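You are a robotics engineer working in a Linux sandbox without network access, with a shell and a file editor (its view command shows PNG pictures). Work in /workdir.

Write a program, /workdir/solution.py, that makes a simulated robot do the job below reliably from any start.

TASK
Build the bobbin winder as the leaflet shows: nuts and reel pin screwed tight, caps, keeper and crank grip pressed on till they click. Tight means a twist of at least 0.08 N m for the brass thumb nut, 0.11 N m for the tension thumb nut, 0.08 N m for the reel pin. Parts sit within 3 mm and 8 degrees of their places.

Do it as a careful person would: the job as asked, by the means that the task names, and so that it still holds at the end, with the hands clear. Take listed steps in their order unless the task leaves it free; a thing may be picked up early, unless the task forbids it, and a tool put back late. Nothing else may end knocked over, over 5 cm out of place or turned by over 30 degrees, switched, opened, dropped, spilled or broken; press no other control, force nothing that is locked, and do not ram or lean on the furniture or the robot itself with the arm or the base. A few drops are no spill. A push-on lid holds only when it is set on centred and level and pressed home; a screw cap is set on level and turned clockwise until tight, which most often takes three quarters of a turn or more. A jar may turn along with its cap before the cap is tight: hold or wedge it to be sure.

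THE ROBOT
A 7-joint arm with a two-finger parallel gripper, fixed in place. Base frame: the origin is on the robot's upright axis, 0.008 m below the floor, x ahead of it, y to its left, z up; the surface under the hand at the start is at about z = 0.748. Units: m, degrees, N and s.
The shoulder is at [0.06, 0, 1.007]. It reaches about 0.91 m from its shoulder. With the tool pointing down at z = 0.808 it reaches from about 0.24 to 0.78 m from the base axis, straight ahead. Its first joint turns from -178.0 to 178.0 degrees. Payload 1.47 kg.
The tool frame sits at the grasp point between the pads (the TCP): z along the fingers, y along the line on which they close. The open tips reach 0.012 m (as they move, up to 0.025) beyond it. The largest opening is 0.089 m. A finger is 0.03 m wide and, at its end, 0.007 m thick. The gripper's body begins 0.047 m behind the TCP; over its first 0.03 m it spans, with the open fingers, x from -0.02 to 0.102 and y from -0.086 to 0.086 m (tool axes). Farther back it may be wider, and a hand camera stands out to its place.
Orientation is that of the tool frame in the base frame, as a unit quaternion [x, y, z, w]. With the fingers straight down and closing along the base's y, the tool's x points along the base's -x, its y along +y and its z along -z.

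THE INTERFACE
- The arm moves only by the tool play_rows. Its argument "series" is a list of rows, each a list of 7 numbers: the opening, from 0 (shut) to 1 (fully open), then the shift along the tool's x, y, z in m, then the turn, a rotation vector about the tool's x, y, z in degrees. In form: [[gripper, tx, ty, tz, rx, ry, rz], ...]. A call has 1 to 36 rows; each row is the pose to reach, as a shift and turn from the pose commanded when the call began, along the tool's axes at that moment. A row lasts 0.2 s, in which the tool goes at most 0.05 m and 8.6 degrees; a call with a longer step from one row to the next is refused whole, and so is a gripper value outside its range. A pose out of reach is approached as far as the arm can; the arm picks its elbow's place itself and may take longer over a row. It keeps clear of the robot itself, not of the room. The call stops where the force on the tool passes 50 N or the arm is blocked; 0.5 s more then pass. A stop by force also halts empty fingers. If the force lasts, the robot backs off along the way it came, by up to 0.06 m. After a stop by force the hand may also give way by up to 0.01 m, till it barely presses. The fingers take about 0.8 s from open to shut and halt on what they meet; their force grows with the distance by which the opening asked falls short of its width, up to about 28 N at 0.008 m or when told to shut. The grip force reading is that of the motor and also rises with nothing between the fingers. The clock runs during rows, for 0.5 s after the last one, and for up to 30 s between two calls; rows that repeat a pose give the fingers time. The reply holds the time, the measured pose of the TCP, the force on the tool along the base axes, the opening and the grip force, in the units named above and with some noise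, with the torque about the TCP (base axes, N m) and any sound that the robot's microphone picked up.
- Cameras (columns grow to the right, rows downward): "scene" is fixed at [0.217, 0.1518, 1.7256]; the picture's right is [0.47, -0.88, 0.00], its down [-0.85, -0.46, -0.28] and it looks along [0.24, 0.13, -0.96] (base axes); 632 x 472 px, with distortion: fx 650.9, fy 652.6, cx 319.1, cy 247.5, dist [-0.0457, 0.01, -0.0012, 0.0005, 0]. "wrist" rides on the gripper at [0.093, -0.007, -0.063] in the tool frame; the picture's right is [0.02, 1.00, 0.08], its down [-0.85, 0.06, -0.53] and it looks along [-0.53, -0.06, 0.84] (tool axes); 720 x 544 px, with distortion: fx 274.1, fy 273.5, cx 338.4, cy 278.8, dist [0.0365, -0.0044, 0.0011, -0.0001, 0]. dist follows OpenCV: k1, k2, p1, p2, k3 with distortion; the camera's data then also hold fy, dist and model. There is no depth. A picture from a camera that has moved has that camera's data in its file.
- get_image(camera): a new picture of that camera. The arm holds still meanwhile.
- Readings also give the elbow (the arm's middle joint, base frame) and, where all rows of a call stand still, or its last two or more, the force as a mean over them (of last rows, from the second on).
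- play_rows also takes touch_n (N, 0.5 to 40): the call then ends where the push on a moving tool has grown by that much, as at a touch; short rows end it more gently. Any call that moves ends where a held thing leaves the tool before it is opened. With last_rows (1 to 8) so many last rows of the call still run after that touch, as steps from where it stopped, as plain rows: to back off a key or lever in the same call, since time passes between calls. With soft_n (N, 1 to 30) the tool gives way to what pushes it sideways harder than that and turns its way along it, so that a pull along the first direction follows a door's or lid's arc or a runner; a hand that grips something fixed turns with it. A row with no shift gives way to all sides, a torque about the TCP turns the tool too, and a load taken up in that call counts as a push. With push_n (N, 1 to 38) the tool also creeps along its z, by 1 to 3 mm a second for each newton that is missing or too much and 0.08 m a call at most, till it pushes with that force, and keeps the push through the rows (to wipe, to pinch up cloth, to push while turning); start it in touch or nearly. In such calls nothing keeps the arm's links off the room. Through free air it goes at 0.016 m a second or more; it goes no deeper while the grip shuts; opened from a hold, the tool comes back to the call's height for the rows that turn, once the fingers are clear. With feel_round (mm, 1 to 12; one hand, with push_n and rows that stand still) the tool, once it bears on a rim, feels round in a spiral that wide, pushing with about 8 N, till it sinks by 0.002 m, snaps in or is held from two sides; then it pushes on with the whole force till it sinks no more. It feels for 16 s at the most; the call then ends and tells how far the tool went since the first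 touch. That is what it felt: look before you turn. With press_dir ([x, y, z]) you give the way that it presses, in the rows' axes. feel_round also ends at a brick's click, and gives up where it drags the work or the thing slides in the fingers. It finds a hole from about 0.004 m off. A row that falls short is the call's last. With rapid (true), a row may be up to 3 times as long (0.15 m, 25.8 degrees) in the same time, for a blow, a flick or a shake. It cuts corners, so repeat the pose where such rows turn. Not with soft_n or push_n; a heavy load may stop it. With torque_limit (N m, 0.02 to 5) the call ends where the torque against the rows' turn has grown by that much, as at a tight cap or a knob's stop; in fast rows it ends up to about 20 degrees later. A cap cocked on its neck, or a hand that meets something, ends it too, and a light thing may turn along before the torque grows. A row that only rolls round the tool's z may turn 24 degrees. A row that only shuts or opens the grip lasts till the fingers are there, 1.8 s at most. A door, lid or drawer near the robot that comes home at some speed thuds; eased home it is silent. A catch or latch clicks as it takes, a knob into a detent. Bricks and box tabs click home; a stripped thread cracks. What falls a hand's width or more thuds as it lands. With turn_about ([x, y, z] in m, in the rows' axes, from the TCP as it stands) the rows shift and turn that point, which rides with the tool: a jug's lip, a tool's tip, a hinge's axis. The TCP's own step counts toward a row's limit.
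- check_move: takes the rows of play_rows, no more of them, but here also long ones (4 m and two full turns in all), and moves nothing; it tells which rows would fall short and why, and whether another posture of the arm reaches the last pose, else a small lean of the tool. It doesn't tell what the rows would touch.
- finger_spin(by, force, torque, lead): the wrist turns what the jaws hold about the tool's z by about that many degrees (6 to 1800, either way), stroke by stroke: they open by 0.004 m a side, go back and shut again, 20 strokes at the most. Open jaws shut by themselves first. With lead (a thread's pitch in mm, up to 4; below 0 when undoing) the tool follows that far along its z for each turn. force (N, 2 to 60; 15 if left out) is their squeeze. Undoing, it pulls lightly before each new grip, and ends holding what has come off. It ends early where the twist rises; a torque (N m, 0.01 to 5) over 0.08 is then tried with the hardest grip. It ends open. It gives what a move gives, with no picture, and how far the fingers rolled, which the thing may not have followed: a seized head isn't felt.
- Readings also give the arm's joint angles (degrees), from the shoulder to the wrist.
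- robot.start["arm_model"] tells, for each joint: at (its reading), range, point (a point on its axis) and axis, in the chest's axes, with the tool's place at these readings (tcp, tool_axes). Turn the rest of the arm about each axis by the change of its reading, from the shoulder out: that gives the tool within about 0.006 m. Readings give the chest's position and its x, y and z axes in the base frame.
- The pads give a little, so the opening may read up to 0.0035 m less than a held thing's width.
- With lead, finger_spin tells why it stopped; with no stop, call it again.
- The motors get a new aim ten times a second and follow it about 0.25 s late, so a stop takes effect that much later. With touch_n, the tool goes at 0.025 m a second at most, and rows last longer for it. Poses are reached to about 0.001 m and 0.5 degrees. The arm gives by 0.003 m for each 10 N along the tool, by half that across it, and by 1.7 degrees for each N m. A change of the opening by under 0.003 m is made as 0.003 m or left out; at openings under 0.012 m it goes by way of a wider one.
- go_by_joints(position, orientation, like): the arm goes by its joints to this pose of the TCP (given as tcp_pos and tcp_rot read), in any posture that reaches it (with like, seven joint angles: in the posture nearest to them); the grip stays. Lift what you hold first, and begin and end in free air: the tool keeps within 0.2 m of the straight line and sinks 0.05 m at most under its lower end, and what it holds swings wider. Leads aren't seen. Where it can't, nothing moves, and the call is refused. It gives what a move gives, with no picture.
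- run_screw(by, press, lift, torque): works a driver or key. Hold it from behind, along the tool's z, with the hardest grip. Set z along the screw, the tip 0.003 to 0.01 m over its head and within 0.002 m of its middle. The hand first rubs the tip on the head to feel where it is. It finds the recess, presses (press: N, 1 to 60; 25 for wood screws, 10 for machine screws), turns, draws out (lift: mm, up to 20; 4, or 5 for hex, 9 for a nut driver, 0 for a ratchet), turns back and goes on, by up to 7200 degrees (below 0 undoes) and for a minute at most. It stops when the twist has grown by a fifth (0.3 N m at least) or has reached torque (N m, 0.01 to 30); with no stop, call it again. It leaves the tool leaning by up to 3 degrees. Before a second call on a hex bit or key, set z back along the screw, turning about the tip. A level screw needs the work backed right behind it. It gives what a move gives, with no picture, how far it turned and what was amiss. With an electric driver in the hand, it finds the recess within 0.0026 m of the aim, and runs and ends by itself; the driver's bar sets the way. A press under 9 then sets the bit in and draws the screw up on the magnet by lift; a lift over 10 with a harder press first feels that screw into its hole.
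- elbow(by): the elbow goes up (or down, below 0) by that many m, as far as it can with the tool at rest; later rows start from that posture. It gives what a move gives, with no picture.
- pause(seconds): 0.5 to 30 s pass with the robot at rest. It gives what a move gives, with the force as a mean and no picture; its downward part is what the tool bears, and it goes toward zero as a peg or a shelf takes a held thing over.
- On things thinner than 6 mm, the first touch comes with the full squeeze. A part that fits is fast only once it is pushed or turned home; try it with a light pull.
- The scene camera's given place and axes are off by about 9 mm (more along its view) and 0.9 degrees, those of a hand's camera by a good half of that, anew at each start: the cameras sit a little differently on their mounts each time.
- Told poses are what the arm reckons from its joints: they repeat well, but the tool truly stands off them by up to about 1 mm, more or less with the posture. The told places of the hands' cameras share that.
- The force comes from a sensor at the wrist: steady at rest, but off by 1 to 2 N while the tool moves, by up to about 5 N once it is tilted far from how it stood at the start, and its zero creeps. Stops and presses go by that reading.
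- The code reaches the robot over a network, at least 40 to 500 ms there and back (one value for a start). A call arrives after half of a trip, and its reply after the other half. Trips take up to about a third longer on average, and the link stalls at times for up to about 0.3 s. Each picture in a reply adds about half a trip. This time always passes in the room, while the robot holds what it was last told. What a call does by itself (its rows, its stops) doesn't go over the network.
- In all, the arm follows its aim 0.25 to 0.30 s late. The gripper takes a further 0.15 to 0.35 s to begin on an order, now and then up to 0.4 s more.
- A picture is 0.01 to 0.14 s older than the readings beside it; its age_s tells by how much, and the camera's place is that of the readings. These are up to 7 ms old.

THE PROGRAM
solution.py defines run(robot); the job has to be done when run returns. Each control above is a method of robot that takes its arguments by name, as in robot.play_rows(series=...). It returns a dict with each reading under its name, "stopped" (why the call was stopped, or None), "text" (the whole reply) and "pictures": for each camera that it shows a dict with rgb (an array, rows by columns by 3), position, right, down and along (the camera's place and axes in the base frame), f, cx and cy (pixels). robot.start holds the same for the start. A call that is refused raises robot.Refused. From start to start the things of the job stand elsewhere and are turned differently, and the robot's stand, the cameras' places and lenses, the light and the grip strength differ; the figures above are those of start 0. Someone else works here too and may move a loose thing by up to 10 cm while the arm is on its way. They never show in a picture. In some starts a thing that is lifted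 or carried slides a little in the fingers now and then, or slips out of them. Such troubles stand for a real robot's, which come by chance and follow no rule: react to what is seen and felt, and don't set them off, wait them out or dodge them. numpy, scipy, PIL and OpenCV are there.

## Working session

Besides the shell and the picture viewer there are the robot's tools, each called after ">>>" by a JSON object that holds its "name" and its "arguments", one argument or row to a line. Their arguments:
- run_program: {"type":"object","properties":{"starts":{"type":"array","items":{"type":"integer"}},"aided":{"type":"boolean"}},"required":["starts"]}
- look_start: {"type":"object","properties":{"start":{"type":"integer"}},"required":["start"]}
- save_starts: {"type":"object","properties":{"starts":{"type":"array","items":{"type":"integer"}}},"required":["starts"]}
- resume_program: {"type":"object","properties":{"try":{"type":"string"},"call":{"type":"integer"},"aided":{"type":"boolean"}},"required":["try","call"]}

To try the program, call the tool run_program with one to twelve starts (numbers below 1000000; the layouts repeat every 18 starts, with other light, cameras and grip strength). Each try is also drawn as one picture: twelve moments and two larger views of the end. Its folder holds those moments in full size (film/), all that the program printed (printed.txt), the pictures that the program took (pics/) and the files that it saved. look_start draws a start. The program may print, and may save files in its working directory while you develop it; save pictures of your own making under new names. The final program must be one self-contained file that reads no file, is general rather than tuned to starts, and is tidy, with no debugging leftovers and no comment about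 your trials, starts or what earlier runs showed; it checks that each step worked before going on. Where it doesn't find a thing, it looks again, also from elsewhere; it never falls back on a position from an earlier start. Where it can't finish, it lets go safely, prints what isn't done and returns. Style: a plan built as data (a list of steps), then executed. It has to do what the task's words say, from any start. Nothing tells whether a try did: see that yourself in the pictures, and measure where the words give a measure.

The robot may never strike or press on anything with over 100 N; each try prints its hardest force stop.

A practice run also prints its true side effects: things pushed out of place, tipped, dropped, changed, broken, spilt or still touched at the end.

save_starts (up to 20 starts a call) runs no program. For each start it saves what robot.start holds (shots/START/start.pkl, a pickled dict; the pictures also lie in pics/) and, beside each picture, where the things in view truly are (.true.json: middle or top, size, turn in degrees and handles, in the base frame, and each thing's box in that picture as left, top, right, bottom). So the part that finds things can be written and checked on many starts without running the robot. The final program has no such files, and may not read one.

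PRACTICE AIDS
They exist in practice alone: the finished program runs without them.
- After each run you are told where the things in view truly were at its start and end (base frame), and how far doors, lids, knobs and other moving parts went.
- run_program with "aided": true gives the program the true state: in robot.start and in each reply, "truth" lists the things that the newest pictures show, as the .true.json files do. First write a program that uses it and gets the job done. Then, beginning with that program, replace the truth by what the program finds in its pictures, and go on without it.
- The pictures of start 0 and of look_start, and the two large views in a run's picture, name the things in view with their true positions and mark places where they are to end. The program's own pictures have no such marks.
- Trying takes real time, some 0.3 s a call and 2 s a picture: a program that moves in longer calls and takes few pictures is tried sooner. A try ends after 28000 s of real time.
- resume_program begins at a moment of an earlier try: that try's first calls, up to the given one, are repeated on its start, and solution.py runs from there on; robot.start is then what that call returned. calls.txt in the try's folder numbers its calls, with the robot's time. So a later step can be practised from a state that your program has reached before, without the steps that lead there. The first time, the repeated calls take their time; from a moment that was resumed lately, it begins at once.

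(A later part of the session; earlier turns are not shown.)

View /workdir/v/a.png

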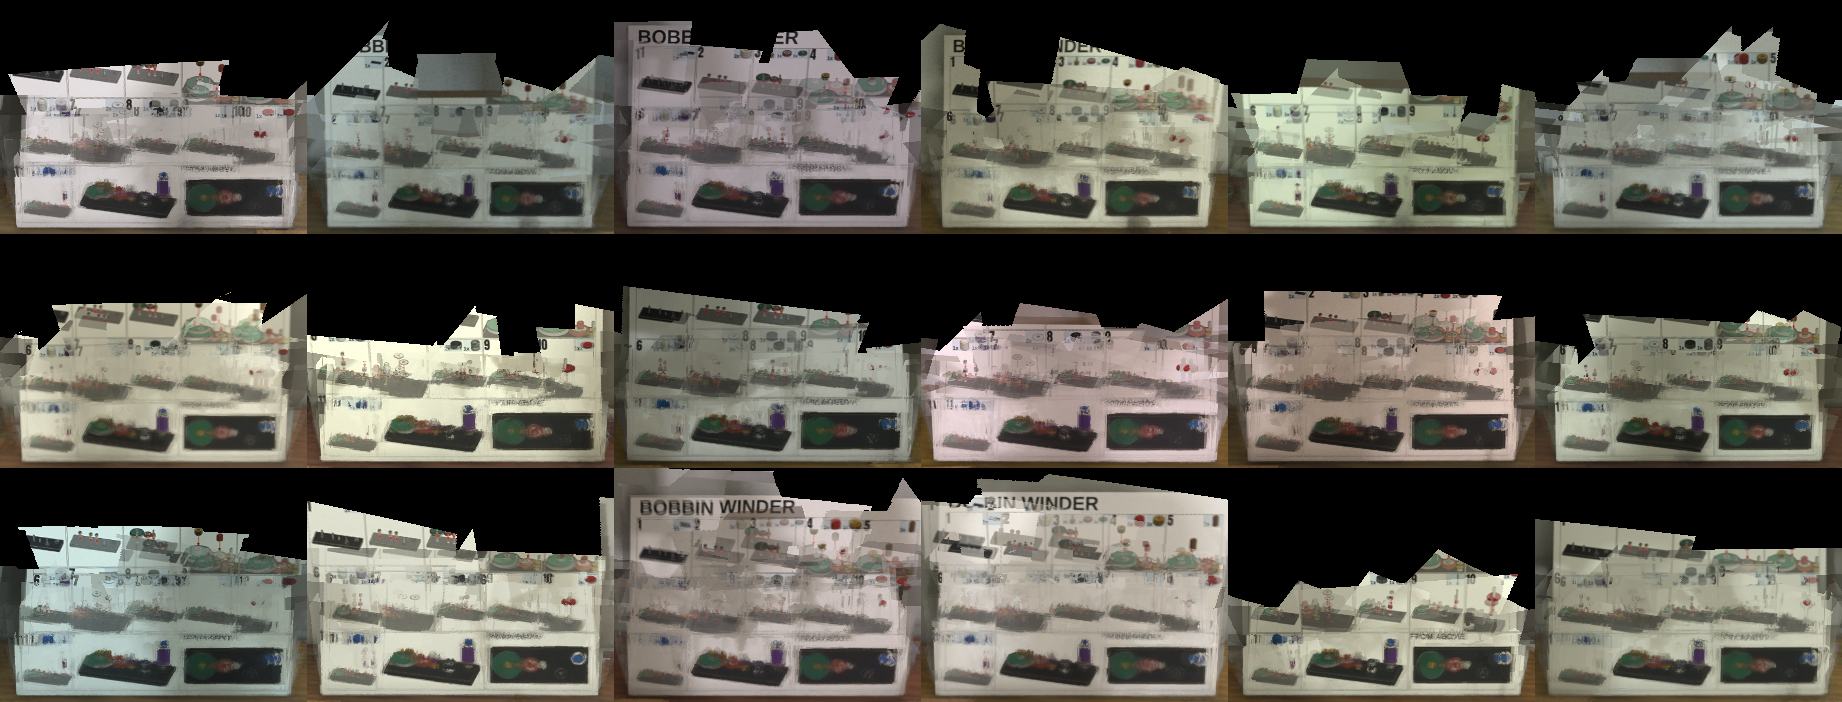

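```bash
cd /workdir && ls && wc -l src/*.py && cat src/a_head.py src/b_kin.py src/c_view.py
```

```text
cal.pkl
cal0.pkl
dev.py
leaf.pkl
mont.py
pics
runs
shots
solution.py
src
start0
t1.py
t2.py
t3.py
t4.py
t5.py
t6.py
t7.py
t8.py
tr.py
v
x0.npy
x_collect.py
x_run.py
   39 src/a_head.py
   69 src/b_kin.py
  106 src/c_view.py
  207 src/d_shape.py
  107 src/e_base.py
   45 src/f_table.py
  573 total
"""Builds the bobbin winder shown on the leaflet."""
import itertools
from collections import namedtuple

import cv2
import numpy as np
from scipy import ndimage
from scipy.optimize import least_squares, linear_sum_assignment
from scipy.spatial.transform import Rotation as Rot

MM = 0.001
UP = np.array([0.0, 0.0, 1.0])


def unit(v):
    v = np.asarray(v, float)
    return v / np.maximum(np.linalg.norm(v, axis=-1, keepdims=True), 1e-12)


def wrap(degrees):
    return (degrees + 180.0) % 360.0 - 180.0


def bearing(v):
    return np.degrees(np.arctan2(v[1], v[0]))


def level(heading):
    """The horizontal unit vector with that heading."""
    return np.array([np.cos(np.radians(heading)), np.sin(np.radians(heading)), 0.0])


def turn(axis, degrees):
    return Rot.from_rotvec(np.asarray(axis, float) * np.radians(degrees)).as_matrix()


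def facing(heading, pitch=0.0):
    """Tool axes with the fingers down and the camera looking toward the heading; pitch swings the fingers that way."""
    return turn(UP, heading) @ turn([0, 1, 0], 180.0 - pitch)


class Chain:
    """Kinematics of the arm, for many postures at once. Angles are in degrees."""

    def __init__(self, start):
        model = start["arm_model"]
        chest = np.array(start["chest position"])
        self.rest = np.array(model["at"])
        self.limits = np.array(model["range"])
        self.points = np.array(model["point"]) + chest
        self.axes = unit(model["axis"])
        self.tcp = np.array(model["tcp"]) + chest
        self.tool = Rot.from_matrix(np.array(model["tool_axes"]).T).as_matrix()

    def forward(self, q):
        """Tool positions and axes, and each joint's point and axis."""
        change = np.radians(np.atleast_2d(q) - self.rest)
        R, t = np.tile(np.eye(3), (len(change), 1, 1)), np.zeros((len(change), 3))
        points, axes = [], []
        for point, axis, angle in zip(self.points, self.axes, change.T):
            points.append(R @ point + t)
            axes.append(R @ axis)
            R = R @ Rot.from_rotvec(angle[:, None] * axis).as_matrix()
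            t = points[-1] - R @ point
        return R @ self.tcp + t, R @ self.tool, np.stack(points, 1), np.stack(axes, 1)

    def inverse(self, p, R):
        """Postures with the elbow straight up, and how many degrees each is from a limit (below 0: out of reach)."""
        p, R = np.reshape(p, (-1, 3)), np.reshape(R, (-1, 3, 3))
        wrist = p - 0.25 * R[:, :, 2] - self.points[0]
        q = np.tile([0.0, 15.0, 0.0, 110.0, 0.0, 60.0, 0.0], (len(p), 1))
        q[:, 0] = bearing(wrist.T)
        q[:, 6] = wrap(q[:, 0] - bearing(R[:, :, 1].T) - 90.0)
        free = [0, 1, 3, 4, 5, 6]
        for _ in range(30):
            at, axes_now, points, axes = self.forward(q)
            miss = np.hstack([p - at, 0.3 * Rot.from_matrix(R @ axes_now.transpose(0, 2, 1)).as_rotvec()])
            if np.abs(miss).max() < 1e-5:
                break
            J = np.concatenate([np.cross(axes, at[:, None] - points), 0.3 * axes], 2)[:, free]
            step = np.linalg.solve(J @ J.transpose(0, 2, 1) + 1e-4 * np.eye(6), J @ miss[:, :, None])[:, :, 0]
            q[:, free] += np.degrees(step / np.maximum(1.0, np.abs(step).max(1, keepdims=True) / 0.4))
            q[:, 3] = np.maximum(q[:, 3], 25.0)
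        q[:, 6] = wrap(q[:, 6])
        margin = np.minimum(q - self.limits[:, 0], self.limits[:, 1] - q).min(1)
        margin = np.minimum(margin, q[:, 3] - 28.0)
        return q, np.where(np.abs(miss).max(1) < 3e-4, margin, -1.0)


FULL_WIDTH = 0.0888


def tip_reach(width):
    """How far the finger tips stand beyond the TCP at that opening."""
    return np.sqrt(0.055 ** 2 - (width / 2 - 0.009) ** 2) - 0.0299


def finger_boxes(width, inner=None):
    """Boxes (low and high corner, tool frame) round the fingers as they go from that opening to the inner one."""
    out, tip = width / 2, tip_reach(width)
    face = out if inner is None else inner / 2
    end = max(tip, tip_reach(2 * face))
    one = np.array([[[-0.016, face, tip - 0.012], [0.016, out + 0.0075, end]],
                    [[-0.016, face, tip - 0.030], [0.016, out + 0.012, end - 0.012]],
                    [[-0.016, face, tip - 0.045], [0.016, out + 0.020, end - 0.030]],
                    [[-0.016, face + 0.002, tip - 0.075], [0.016, out + 0.038, end - 0.043]],
                    [[-0.016, min(face, 0.015), -0.100], [0.016, out + 0.042, end - 0.055]]])
    return np.concatenate([one, np.sort(one * [1, -1, 1], axis=1)])


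class View:
    """A picture with its camera, whose told place is corrected by the mount's error (a shift and a rotation vector)."""

    def __init__(self, picture, tcp, tool, width, mount=np.zeros(6)):
        self.rgb = np.asarray(picture["rgb"], np.uint8)
        self.pixels = self.rgb.astype(np.float32)
        self.focal = np.array([picture["f"], picture.get("fy", picture["f"])])
        self.centre = np.array([picture["cx"], picture["cy"]])
        self.dist = np.array(picture.get("dist", np.zeros(5)), float)
        self.told_eye = np.array(picture["position"], float)
        self.told_axes = Rot.from_matrix(np.column_stack([picture[k] for k in ("right", "down", "along")])).as_matrix()
        self.tcp, self.tool, self.width = tcp, tool, width
        self.correct(mount)
        self.clear = self.beside_fingers()

    def correct(self, mount):
        self.eye = self.told_eye + self.tool @ mount[:3]
        self.axes = self.told_axes @ Rot.from_rotvec(mount[3:6]).as_matrix()

    def project(self, points):
        """Pixels of points; those behind the camera or far to its side land well outside the picture."""
        local = (np.asarray(points) - self.eye) @ self.axes
        depth = np.maximum(local[..., 2], 1e-6)
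        x, y = local[..., 0] / depth, local[..., 1] / depth
        k1, k2, p1, p2, k3 = self.dist
        r2 = x * x + y * y
        sane = r2 < 3.2
        x, y, r2 = np.where(sane, x, 0.0), np.where(sane, y, 0.0), np.where(sane, r2, 0.0)
        gain = 1 + r2 * (k1 + r2 * (k2 + r2 * k3))
        bent = np.stack([x * gain + 2 * p1 * x * y + p2 * (r2 + 2 * x * x),
                         y * gain + p1 * (r2 + 2 * y * y) + 2 * p2 * x * y], -1)
        return np.where(sane[..., None], bent * self.focal + self.centre, -5000.0)

    def rays(self, pixels):
        K = np.array([[self.focal[0], 0, self.centre[0]], [0, self.focal[1], self.centre[1]], [0, 0, 1]])
        flat = cv2.undistortPointsIter(np.reshape(pixels, (-1, 1, 2)).astype(float), K, self.dist, None, None,
                                       (cv2.TERM_CRITERIA_COUNT, 20, 0))[:, 0]
        return unit(np.column_stack([flat, np.ones(len(flat))])) @ self.axes.T

    def on_level(self, pixels, z):
        rays = self.rays(pixels)
        return self.eye + rays * ((z - self.eye[2]) / np.minimum(rays[:, 2], -1e-3))[:, None]

    def inside(self, pixels, border=2):
        rows, columns = self.rgb.shape[:2]
        return (pixels >= border).all(-1) & (pixels[..., 0] < columns - 1 - border) & (pixels[..., 1] < rows - 1 - border)

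    def sample(self, pixels, image=None):
        image = self.pixels if image is None else image
        flat = np.reshape(pixels, (-1, 2)).astype(np.float32)
        count = len(flat)
        grid = np.resize(flat, (count // 512 + 1, 512, 2)) if count else np.zeros((1, 1, 2), np.float32)
        values = cv2.remap(image, grid, None, cv2.INTER_LINEAR, borderMode=cv2.BORDER_REPLICATE)
        return values.reshape((-1,) + image.shape[2:])[:count].reshape(np.shape(pixels)[:-1] + image.shape[2:])

    def beside_fingers(self):
        """A mask of the pixels that the fingers don't hide."""
        mask = np.full(self.rgb.shape[:2], 255, np.uint8)
        lattice = np.array(list(itertools.product(np.linspace(0, 1, 7), repeat=3)))
        for low, high in finger_boxes(self.width):
            pixels = self.project(self.tcp + (low + lattice * (high - low)) @ self.tool.T)
            pixels = pixels[pixels[:, 0] > -4000]
            if len(pixels) > 2:
                cv2.fillConvexPoly(mask, cv2.convexHull(pixels.round().astype(np.int32)), 0)
        return mask

    def shows(self, pixels, border=2):
        return self.inside(pixels, border) & (self.sample(pixels, self.clear) == 255)

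    def from_above(self, points):
        """The colours at these points, and which of them are in view."""
        pixels = self.project(points)
        return self.sample(pixels), self.shows(pixels)

    def across(self, points, tangents):
        """Pixels of points on a line, and the picture's directions across that line."""
        pixels = self.project(points)
        along = unit(self.project(points + 1e-4 * tangents) - pixels)
        return pixels, np.column_stack([along[:, 1], -along[:, 0]])


class Chart:
    """A level grid of points."""

    def __init__(self, middle, heading, half_sizes, cell):
        self.axes, self.cell = turn(UP, heading), cell
        self.corner = middle - self.axes @ np.r_[half_sizes, 0.0]
        self.shape = tuple(int(2 * half / cell) + 1 for half in half_sizes)
        self.points = self.point(np.moveaxis(np.indices(self.shape), 0, -1))

    def point(self, index):
        return self.corner + self.cell * np.asarray(index, float) @ self.axes[:, :2].T

    def index(self, point):
        return (point - self.corner) @ self.axes[:, :2] / self.cell


def peaks_along(strength, offsets):
    """For each row, the offset of its highest value, between the samples, and that value (0 at a row's end)."""
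    rows, best = np.arange(len(strength)), strength.argmax(1)
    k = np.clip(best, 1, len(offsets) - 2)
    before, at, after = strength[rows, k - 1], strength[rows, k], strength[rows, k + 1]
    between = np.clip(0.5 * (before - after) / np.minimum(before - 2 * at + after, -1e-9), -1, 1)
    return offsets[k] + between * (offsets[1] - offsets[0]), np.where(k == best, at, 0.0)
```

```bash
cd /workdir && cat src/d_shape.py src/e_base.py src/f_table.py dev.py
```

```text
class Shape:
    """A turned part: its section as (radius, height, finish) in mm, from its underside outward, up and over the top."""

    def __init__(self, *section):
        self.corners = np.array([row[:2] for row in section], float)
        self.finishes = [row[2] for row in section[1:]]
        self.sides = np.diff(self.corners, axis=0)
        self.normals = unit(self.sides[:, ::-1] * [1, -1])
        self.radius, self.height = self.corners.max(0)

    def hits(self, starts, directions):
        """For each ray and each face, the distance at which it meets the face (infinite if it doesn't)."""
        p, v = starts[:, None], directions[:, None]
        outward, upward = self.normals.T
        gap = (self.normals * self.corners[:-1]).sum(1) - upward * p[..., 2]
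        slope = upward * v[..., 2]
        a = outward ** 2 * (v[..., :2] ** 2).sum(-1) - slope ** 2
        b = outward ** 2 * (p * v)[..., :2].sum(-1) + gap * slope
        c = outward ** 2 * (p[..., :2] ** 2).sum(-1) - gap ** 2
        root = np.sqrt(np.maximum(b * b - a * c, 0))
        t = np.stack([-b - root, -b + root]) / np.where(np.abs(a) < 1e-12, 1e-12, a)
        r = np.hypot(p[..., 0] + t * v[..., 0], p[..., 1] + t * v[..., 1]) - self.corners[:-1, 0]
        z = p[..., 2] + t * v[..., 2] - self.corners[:-1, 1]
        along = (r * self.sides[:, 0] + z * self.sides[:, 1]) / (self.sides ** 2).sum(1)
        met = (np.abs(r * outward + z * upward) < 1e-3) & (along >= 0) & (along <= 1) & (t > 0.3)
        return np.where(met, t, np.inf).min(0)

    def in_sight(self, points, eye):
        return np.isinf(self.hits(points, unit(eye - points))).all(1)

    def edges(self, eye):
        """Points and directions of the edges seen from an eye in the plane y = 0."""
        counts = np.clip(4 * self.corners[1:-1, 0], 8, 56).astype(int)
        k = np.repeat(np.arange(1, len(self.corners) - 1), counts)
        angle = np.concatenate([(np.arange(n) + 0.5) * 2 * np.pi / n for n in counts])
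        r, z = self.corners[k].T
        toward = np.column_stack([eye[0] * np.cos(angle) - r, eye[2] - z])
        before, after = (self.normals[k - 1] * toward).sum(1) > 0, (self.normals[k] * toward).sum(1) > 0
        finishes = np.array(self.finishes)
        sharp = ((self.normals[k - 1] * self.normals[k]).sum(1) < 0.6) | (finishes[k - 1] != finishes[k])
        drawn = (before != after) | (before & sharp)
        points = [np.column_stack([r * np.cos(angle), r * np.sin(angle), z])[drawn]]
        tangents = [np.column_stack([-np.sin(angle), np.cos(angle), 0 * z])[drawn]]
        for corner, side, (outward, upward) in zip(self.corners, self.sides, self.normals):
            cosine = (corner[0] - upward * (eye[2] - corner[1]) / max(outward, 0.1)) / max(eye[0], 1e-6)
            if outward > 0.9 and abs(cosine) < 1 and side[1] > 2.5:
                n = int(np.clip(side[1] * eye[0] / np.linalg.norm(eye) / 1.3, 1, 24))
                r, z = (corner + side * ((np.arange(n) + 0.5) / n)[:, None]).T
                for sine in np.sqrt(1 - cosine ** 2) * np.array([-1, 1]):
                    points.append(np.column_stack([r * cosine, r * sine, z]))
                    tangents.append(np.tile(unit([side[0] * cosine, side[0] * sine, side[1]]), (n, 1)))
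        points, tangents = np.vstack(points), np.vstack(tangents)
        seen = self.in_sight(points, eye)
        return points[seen], tangents[seen]

    def faces(self, eye):
        """Points spread evenly over what is seen from the eye, and the face that each lies on."""
        middle = np.array([0, 0, self.height / 2])
        toward = unit(eye - middle)
        rise = np.array([-toward[2], 0, toward[0]])
        half = self.radius * abs(toward[2]) + self.height / 2 * toward[0]
        pitch = np.sqrt(half * self.radius) / 6
        a, b = np.meshgrid(np.arange(pitch / 2 - half, half, pitch), np.arange(pitch / 2 - self.radius, self.radius, pitch))
        rays = unit(middle + np.outer(a, rise) + np.outer(b, [0, 1, 0]) - eye)
        distances = self.hits(np.tile(eye, (len(rays), 1)), rays)
        met = np.isfinite(distances).any(1)
        return eye + rays[met] * distances[met].min(1)[:, None], distances[met].argmin(1)


def ring(bore, radius, height, finish):
    return Shape((bore, 2), (bore, 0, "bore"), (radius, 0, finish), (radius, height, finish), (bore, height, finish),
                 (bore, 2, "bore"))


def cap(bore, radius, height, chamfer, finish):
    return Shape((0, 7), (bore, 7, "bore"), (bore, 0, "bore"), (radius, 0, finish), (radius, height - 1.1 * chamfer, finish),
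                 (radius - chamfer, height, finish), (0, height, finish))


def post(radius, height):
    return Shape((0, 0), (radius, 0, "steel"), (radius, height - 1.7, "steel"), (radius - 0.9, height, "steel"),
                 (0, height, "steel"))


SHAPES = {
    "spacer collar": ring(3.15, 7, 7.9, "white"),
    "spindle pulley": Shape((0, 9), (3.1, 9, "bore"), (3.1, 0, "bore"), (8.9, 0, "brass"), (8.9, 11.8, "brass"),
                            (2.75, 11.8, "brass"), (2.75, 30.3, "chrome"), (1.9, 32, "steel"), (0, 32, "steel")),
    "idler wheel": Shape((3.1, 2), (3.1, 0, "bore"), (13, 0, "steel"), (17, 0, "orange"), (18, 1.8, "orange"),
                         (18, 8.1, "orange"), (17, 9.9, "orange"), (13, 9.9, "orange"), (7, 9.9, "steel"),
                         (7, 14, "steel"), (3.1, 14, "steel"), (3.1, 2, "bore")),
    "hand wheel": Shape((3.1, 2), (3.1, 0, "bore"), (31.9, 0, "chrome"), (31.9, 8.7, "chrome"), (30.7, 10, "steel"),
                        (29.4, 10, "steel"), (9, 10, "green"), (9, 19.6, "chrome"), (3.1, 19.6, "steel"), (3.1, 2, "bore")),
    "idler cap": cap(3, 7, 12, 1.5, "red"),
    "brass thumb nut": ring(3, 8.9, 10.7, "brass"),
    "crank grip": Shape((0, 16), (2.6, 16, "bore"), (2.6, 0, "bore"), (7, 0, "wood"), (7, 23.6, "wood"),
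                        (5.2, 25.7, "wood"), (0, 25.7, "wood")),
    "bobbin": Shape((3, 2), (3, 0, "bore"), (10.2, 0, "steel"), (10.2, 0.8, "steel"), (8.6, 0.8, "steel"),
                    (8.6, 10.9, "purple"), (10.2, 10.9, "steel"), (10.2, 11.7, "steel"), (3, 11.7, "steel"), (3, 2, "bore")),
    "bobbin keeper": cap(2.8, 6.5, 13, 1.3, "white"),
    "tension disc": Shape((3.2, 1), (3.2, 0, "chrome"), (6, 0, "steel"), (12, 1.4, "steel"), (6, 3, "steel"),
                          (3.2, 3, "steel"), (3.2, 1, "chrome")),
    "tension spring": ring(4.8, 6.3, 11.8, "steel"),
    "tension thumb nut": ring(3.1, 10.95, 11, "black"),
    "reel pin": Shape((0, 0), (2.9, 0, "steel"), (2.9, 6.5, "steel"), (7.9, 6.5, "steel"), (7.9, 14.7, "chrome"),
                      (3, 14.7, "steel"), (3, 73, "chrome"), (2.1, 74.7, "steel"), (0, 74.7, "steel")),
    "felt washer": Shape((3.1, 2), (3.1, 0, "chrome"), (13.9, 0, "red"), (13.9, 3.9, "red"), (3.1, 3.9, "red"),
                         (3.1, 2, "chrome")),
    "thread reel": Shape((3.4, 2), (3.4, 0, "bore"), (16, 0, "white"), (16, 2.5, "white"), (15, 2.5, "white"),
                         (15, 44.4, "purple"), (16, 44.4, "white"), (16, 46.8, "white"), (3.4, 46.8, "white"),
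                         (3.4, 2, "bore")),
    "reel cap": cap(3, 10, 12, 1.3, "blue"),
    "wheel post": post(3, 37),
    "idler post": post(3, 30.3),
    "spindle post": post(3, 16.8),
    "tension post": Shape((0, 0), (8, 0, "black"), (8, 7.7, "black"), (2.9, 7.7, "black"), (2.9, 33.6, "steel"),
                          (1.9, 35.5, "steel"), (0, 35.5, "steel")),
    "reel boss": ring(3.1, 9, 7.5, "black"),
    "crank pin": post(2.4, 15.9),
}


class Body(namedtuple("Body", "name foot axis scale")):
    """A part at a place: the middle of its underside and the direction of its top."""

    @property
    def shape(self):
        return SHAPES[self.name]

    @property
    def radius(self):
        return self.shape.radius * MM * self.scale

    @property
    def height(self):
        return self.shape.height * MM * self.scale

    @property
    def middle(self):
        return self.foot + self.axis * self.height / 2

    @property
    def tilt(self):
        return np.degrees(np.arccos(np.clip(self.axis[2], -1, 1)))

    def posed(self, middle, axis=None):
        axis = self.axis if axis is None else unit(axis)
        return self._replace(foot=middle - axis * self.height / 2, axis=axis)

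    def seen_from(self, eye):
        """The part's axes, turned toward the eye, and the eye in them in nominal mm."""
        side = unit(np.cross(self.axis, eye - self.foot + [1e-7, 2e-7, 0]))
        axes = np.column_stack([np.cross(side, self.axis), side, self.axis])
        return axes, (eye - self.foot) @ axes / (MM * self.scale)

    def edges(self, eye):
        axes, local_eye = self.seen_from(eye)
        points, tangents = self.shape.edges(local_eye)
        return self.foot + MM * self.scale * points @ axes.T, tangents @ axes.T

    def faces(self, eye):
        axes, local_eye = self.seen_from(eye)
        points, faces = self.shape.faces(local_eye)
        return self.foot + MM * self.scale * points @ axes.T, faces


def trace_edges(view, body, reach):
    """The body's edge points that are in view, the directions across them, and how far off and how strong the edges are."""
    points, tangents = body.edges(view.eye)
    pixels, normals = view.across(points, tangents)
    shown = view.shows(pixels, 4)
    points, pixels, normals = points[shown], pixels[shown], normals[shown]
    offsets = np.arange(-reach - 1.5, reach + 1.51, 0.5)
    colours = np.sqrt(view.sample(pixels[:, None] + normals[:, None] * offsets[:, None]) + 10)
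    slope = np.linalg.norm(colours[:, 4:] + colours[:, 3:-1] - colours[:, 1:-3] - colours[:, :-4], axis=2) / 3
    offsets = offsets[2:-2]
    crest = slope >= ndimage.maximum_filter1d(slope, 3, axis=1)
    chosen = (slope * crest * np.exp(-(offsets / reach) ** 2)).argmax(1)
    shift, strength = peaks_along(slope * (np.abs(np.arange(len(offsets)) - chosen[:, None]) <= 1), offsets)
    return points, normals, shift, strength


def fit_body(views, body, shifts, turns=(), reaches=(3, 2, 1.5)):
    """Shifts a body along, and turns it about, the given vectors till its edges lie on those in the pictures.

    A vector's length tells how far off the body may be that way."""
    shifts, turns = np.reshape(shifts, (-1, 3)), np.reshape(turns, (-1, 3))
    total = np.zeros(len(shifts) + len(turns))
    for reach in reaches:
        rows, misses, weights = [np.zeros((0, len(total)))], [[]], [[]]
        for view in views:
            points, normals, miss, strength = trace_edges(view, body, reach)
            moves = np.concatenate([shifts[:, None] + 0 * points, np.cross(turns[:, None], points - body.middle)])
            rows.append(((view.project(points + 0.01 * moves) - view.project(points)) * normals).sum(-1).T / 0.01)
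            misses.append(miss)
            weights.append(np.clip(strength / 0.8, 0, 1) ** 2)
        rows, misses, weights = np.vstack(rows), np.concatenate(misses), np.concatenate(weights)
        change = np.zeros(len(total))
        for _ in range(5):
            weighted = rows.T * weights / (1 + ((misses - rows @ change) / (0.35 * reach)) ** 2)
            change = np.linalg.solve(weighted @ rows + 2 * np.eye(len(total)), weighted @ misses - 2 * total)
        total += change
        body = body.posed(body.middle + change[:len(shifts)] @ shifts,
                          Rot.from_rotvec(change[len(shifts):] @ turns).apply(body.axis))
    return body


# The winder's base, in mm at the kit's nominal size: x along the plate, z up from the plate's top.
PLATE = np.array([110.0, 42.0, 14.3])
GOLD_LINE = (106.0, 37.55)
POSTS = {"wheel post": (-70.15, 0.1, 0), "idler post": (-19.15, 0.1, 0), "spindle post": (8.65, 0.1, 0),
         "tension post": (48.0, -17.9, 0), "reel boss": (86.05, 16.05, 0)}
CRANK_THROW = 23.1


class Base(namedtuple("Base", "top yaw scale")):
    """The middle of the plate's top, its heading, and the size of this kit against the nominal one."""

    def place(self, local):
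        return self.top + self.scale * MM * np.asarray(local, float) @ turn(UP, self.yaw).T

    @property
    def table(self):
        return self.top[2] - PLATE[2] * MM * self.scale

    def post(self, name):
        return Body(name, self.place(POSTS[name]), UP, self.scale)

    def gold_line(self):
        a, b = GOLD_LINE
        long = [(x, side * b, 0, 1, 0, 0) for side in (-1, 1) for x in np.linspace(5 - a, a - 5, 50)]
        short = [(side * a, y, 0, 0, 1, 0) for side in (-1, 1) for y in np.linspace(5 - b, b - 5, 24)]
        line = np.array(long + short, float)
        return self.place(line[:, :3]), line[:, 3:] @ turn(UP, self.yaw).T


def trace_gold_line(view, base, reach):
    """Which points of the plate's gold line are found within reach pixels, where, and the directions across it."""
    pixels, normals = view.across(*base.gold_line())
    offsets = np.arange(-reach - 3, reach + 3.01, 0.5)
    colours = view.sample(pixels[:, None] + normals[:, None] * offsets[:, None])
    warm = colours @ [0.5, 0.5, -0.5]
    sides = np.maximum(np.roll(warm, 6, 1), np.roll(warm, -6, 1))
    ridge = -4 * ndimage.gaussian_filter1d(warm, 2, axis=1, order=2) * (warm > sides)
    shift, strength = peaks_along(ridge[:, 6:-6], offsets[6:-6])
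    shown = view.shows(pixels, 5)
    return shown & (strength > 2.5), pixels + normals * shift[:, None], normals, shown


def fit_base(views, base, free, reaches=(10, 4, 2), mount=None, traces=None):
    """Fits the free ones of x, y, yaw, z, scale and the mount's error to the gold line.

    Gives the base, the mount's error, and for each view how many points of the line agree."""
    state = np.r_[base.top[:2], base.yaw, base.top[2], base.scale, np.zeros(6) if mount is None else mount]
    steps = np.array([MM, MM, 0.5, MM, 0.01, MM, MM, MM, 0.005, 0.005, 0.005])[:free]

    def misses(change, traces):
        x = state + np.r_[change * steps, np.zeros(11 - free)]
        points = Base(x[[0, 1, 3]], x[2], x[4]).gold_line()[0]
        for view in views if free > 5 else ():
            view.correct(x[5:])
        return [((view.project(points) - at) * normals).sum(1)[found]
                for view, (found, at, normals, _) in zip(views, traces)]

    agreeing = np.zeros(len(views))
    for reach in reaches:
        traces = traces or [trace_gold_line(view, base, reach) for view in views]
        change = least_squares(lambda c: np.concatenate(misses(c, traces) + [0.02 * c]), np.zeros(free),
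                               loss="cauchy", f_scale=reach / 6, max_nfev=15).x
        agreeing = np.array([(np.abs(miss) < 1.0).sum() for miss in misses(change, traces)])
        state[:free] += change * steps
        base, traces = Base(state[[0, 1, 3]], state[2], state[4]), None
    return base, state[5:], agreeing


def spot_base(view, middle, half_sizes, yaws, scales):
    """Searches a picture for the dark plate with its gold line, at the height of middle; None if it isn't there."""
    chart = Chart(middle, 0.0, half_sizes, 1.25 * MM)
    colours, shown = view.from_above(chart.points)
    warm = (colours @ [0.5, 0.5, -0.5]).astype(np.float32)
    ridge = cv2.morphologyEx(warm, cv2.MORPH_TOPHAT, np.ones((5, 5))) / (cv2.blur(warm, (7, 7)) + 10)
    ridge = cv2.dilate(np.clip(ridge, 0, 0.4) * shown, np.ones((3, 3)))[::3, ::3]
    grey = cv2.blur(colours, (5, 5))[::3, ::3]
    dull = (np.clip(1.5 - np.ptp(grey, axis=2) / 16, 0, 1) * (grey.max(2) < 130) * shown[::3, ::3]).astype(np.float32)
    offsets = np.moveaxis(np.indices((71, 71)) - 35.0, 0, -1) * 3.75
    found = []
    for yaw, scale in itertools.product(yaws, scales):
        outside = (np.abs(offsets @ turn(UP, yaw)[:2, :2]) - scale * np.array(GOLD_LINE)).max(-1)
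        line, face = np.clip(1 - np.abs(outside) / 4, 0, 1), 1.0 * (outside < -7)
        score = cv2.filter2D(ridge, -1, line / line.sum() - face / face.sum(), borderType=cv2.BORDER_CONSTANT)
        score += 0.1 * cv2.filter2D(dull, -1, face / face.sum(), borderType=cv2.BORDER_CONSTANT)
        best = np.unravel_index(score.argmax(), score.shape)
        found.append((score.max(), Base(chart.point(3 * np.array(best)), float(yaw), scale)))
    for _, base in sorted(found, key=lambda f: -f[0])[:3]:
        base, _, agreeing = fit_base([view], base, 4, (8, 4, 2))
        if agreeing[0] > 95:
            return base
    return None


def calibrate(views, base):
    """Finds the base and the camera mount's error from views of the base taken with the hand turned many ways."""
    sightings = [(view, spot_base(view, base.top, (0.17, 0.17), base.yaw + np.array([-2.5, 0, 2.5]),
                                  np.arange(0.82, 1.2, 0.04))) for view in views]
    sightings = [(view, seen) for view, seen in sightings if seen]
    if len(sightings) < 3:
        return base, np.zeros(6), np.zeros(len(views))
    traces = [trace_gold_line(view, seen, 3) for view, seen in sightings]
    base, mount, _ = fit_base([view for view, _ in sightings], base, 11, (30, 4), traces=traces)
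    for view in views:
        view.correct(mount)
    return fit_base(views, base, 11, (6, 2), mount)


# A standing leaflet: the middle of its lower edge, the heading in which one faces it, and half its width.
Stand = namedtuple("Stand", "foot heading half_width")


def paleness(colours):
    return colours.min(-1) - 0.5 * np.ptp(colours, axis=-1)


def find_leaflet(views, base):
    """The leaflet's lower edge: a long straight step from table to paper that all views put at the same place."""
    origin = np.r_[base.top[:2], base.table]
    chart = Chart(origin, 0.0, (0.42, 0.42), 1.5 * MM)
    layers = []
    for view in views:
        colours, shown = view.from_above(chart.points)
        layers.append(np.ma.masked_array(paleness(colours), ~shown))
    pale = np.ma.median(np.ma.stack(layers), 0).filled(np.nan)

    def steps(heading, ahead, along):
        line = origin + np.multiply.outer(ahead, level(heading))[..., None, :] + np.outer(along, level(heading + 90))
        paper, wood = (ndimage.map_coordinates(pale, np.moveaxis(chart.index(line + d * level(heading)), -1, 0), order=1)
                       for d in (3 * MM, -3 * MM))
        return np.clip(np.nan_to_num(paper - wood), 0, None)

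    aheads, along = np.arange(0.05, 0.30, 2 * MM), np.arange(-0.25, 0.25, 5 * MM)
    headings = bearing(origin) + np.arange(-80, 80, 0.5)
    scores = np.array([np.sqrt(steps(heading, aheads, along)).mean(1) for heading in headings])
    i, j = np.unravel_index(ndimage.gaussian_filter(scores, 1).argmax(), scores.shape)
    along = np.arange(-0.34, 0.34, MM)
    step = steps(headings[i], aheads[j], along)
    gain = np.cumsum(np.where(step > 0.3 * np.percentile(step, 75), 1, -1))
    first, last = np.unravel_index(np.triu(gain[None] - gain[:, None]).argmax(), (len(gain),) * 2)
    if not 0.3 < along[last] - along[first] < 0.5:
        return None
    foot = origin + aheads[j] * level(headings[i]) + (along[first] + along[last]) / 2 * level(headings[i] + 90)
    return Stand(foot, headings[i], (along[last] - along[first]) / 2)


def paper_colour(views, leaflet):
    margin = (leaflet.foot + 4 * MM * (UP + 0.5 * level(leaflet.heading))
              + np.outer(np.linspace(-0.9, 0.9, 60) * leaflet.half_width, level(leaflet.heading + 90)))
    return np.median(np.vstack([colours[shown & (colours.max(1) < 250)]
                                for colours, shown in (view.from_above(margin) for view in views)]), 0)
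import glob,pickle,json,sys,time,os
for _f in sorted(glob.glob('/workdir/src/*.py')): exec(compile(open(_f).read(),_f,'exec'))
np.set_printoptions(precision=2,suppress=True,linewidth=200)
def load(run):
    d=pickle.load(open(run+'/shots.pkl','rb'))
    vs=[View(s['pic'],np.array(s['o']['tcp_pos']),Rot.from_quat(s['o']['tcp_rot']).as_matrix(),s['o']['gripper_width']) for s in d['shots'] if s['cam']=='wrist']
    return vs,d
def save(name,im): cv2.imwrite('/workdir/v/'+name+'.png',np.ascontiguousarray(np.clip(im,0,255).astype(np.uint8)[...,::-1] if im.ndim==3 else np.clip(im,0,255).astype(np.uint8)))
def grid(ims,cols):
    ims=list(ims)
    while len(ims)%cols: ims.append(ims[0]*0)
    return np.vstack([np.hstack(ims[i:i+cols]) for i in range(0,len(ims),cols)])
def survey(i): return load(glob.glob(f'/workdir/runs/00[56]_start{i}')[0])
def cal(i):
    d=pickle.load(open(glob.glob(f'/workdir/runs/00[56]_start{i}')[0]+'/shots.pkl','rb')); b,m=pickle.load(open('/workdir/cal.pkl','rb'))[i]
    vs=[View(s['pic'],np.array(s['o']['tcp_pos']),Rot.from_quat(s['o']['tcp_rot']).as_matrix(),s['o']['gripper_width'],m) for s in d['shots']]
    return vs,d,Base(*b)
def crop(v,body,size=220,draw=True,pad=1.25,gamma=.8,others=()):
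    """upright virtual close-up of a body"""
    m=body.middle; f=unit(m-v.eye); r=unit(np.cross(f,UP+1e-3*v.axes[:,1])); d=np.cross(f,r); h=np.hypot(body.radius,body.height/2)*pad+.002
    a=(np.arange(size)+.5)/size*2-1; P=m+h*(a[None,:,None]*r+a[:,None,None]*d)
    im=cv2.remap(v.rgb,v.project(P).astype(np.float32),None,cv2.INTER_CUBIC); im=(255*(im/255.)**gamma).astype(np.uint8)
    if draw:
        for b,col in zip([body,*others],[(0,255,0),(255,0,255),(0,255,255),(255,255,0)]*3):
            p,_=b.edges(v.eye); p=p[v.shows(v.project(p))]; q=p-v.eye; q=v.eye+q*((m-v.eye)@f/(q@f))[:,None]-m
            for x,y in zip(q@r,q@d): cv2.circle(im,(int((x/h+1)*size/2),int((y/h+1)*size/2)),1,col,-1)
    return im
def label(im,t,y=12):
    im=np.ascontiguousarray(im); cv2.putText(im,str(t),(2,y),0,.4,(0,0,0),3); cv2.putText(im,str(t),(2,y),0,.4,(255,255,0),1); return im
def nearest(vs,p,n):
    return sorted([v for v in vs if v.shows(v.project(p[None]),25)[0]],key=lambda v:np.linalg.norm(v.eye-p))[:n]
```

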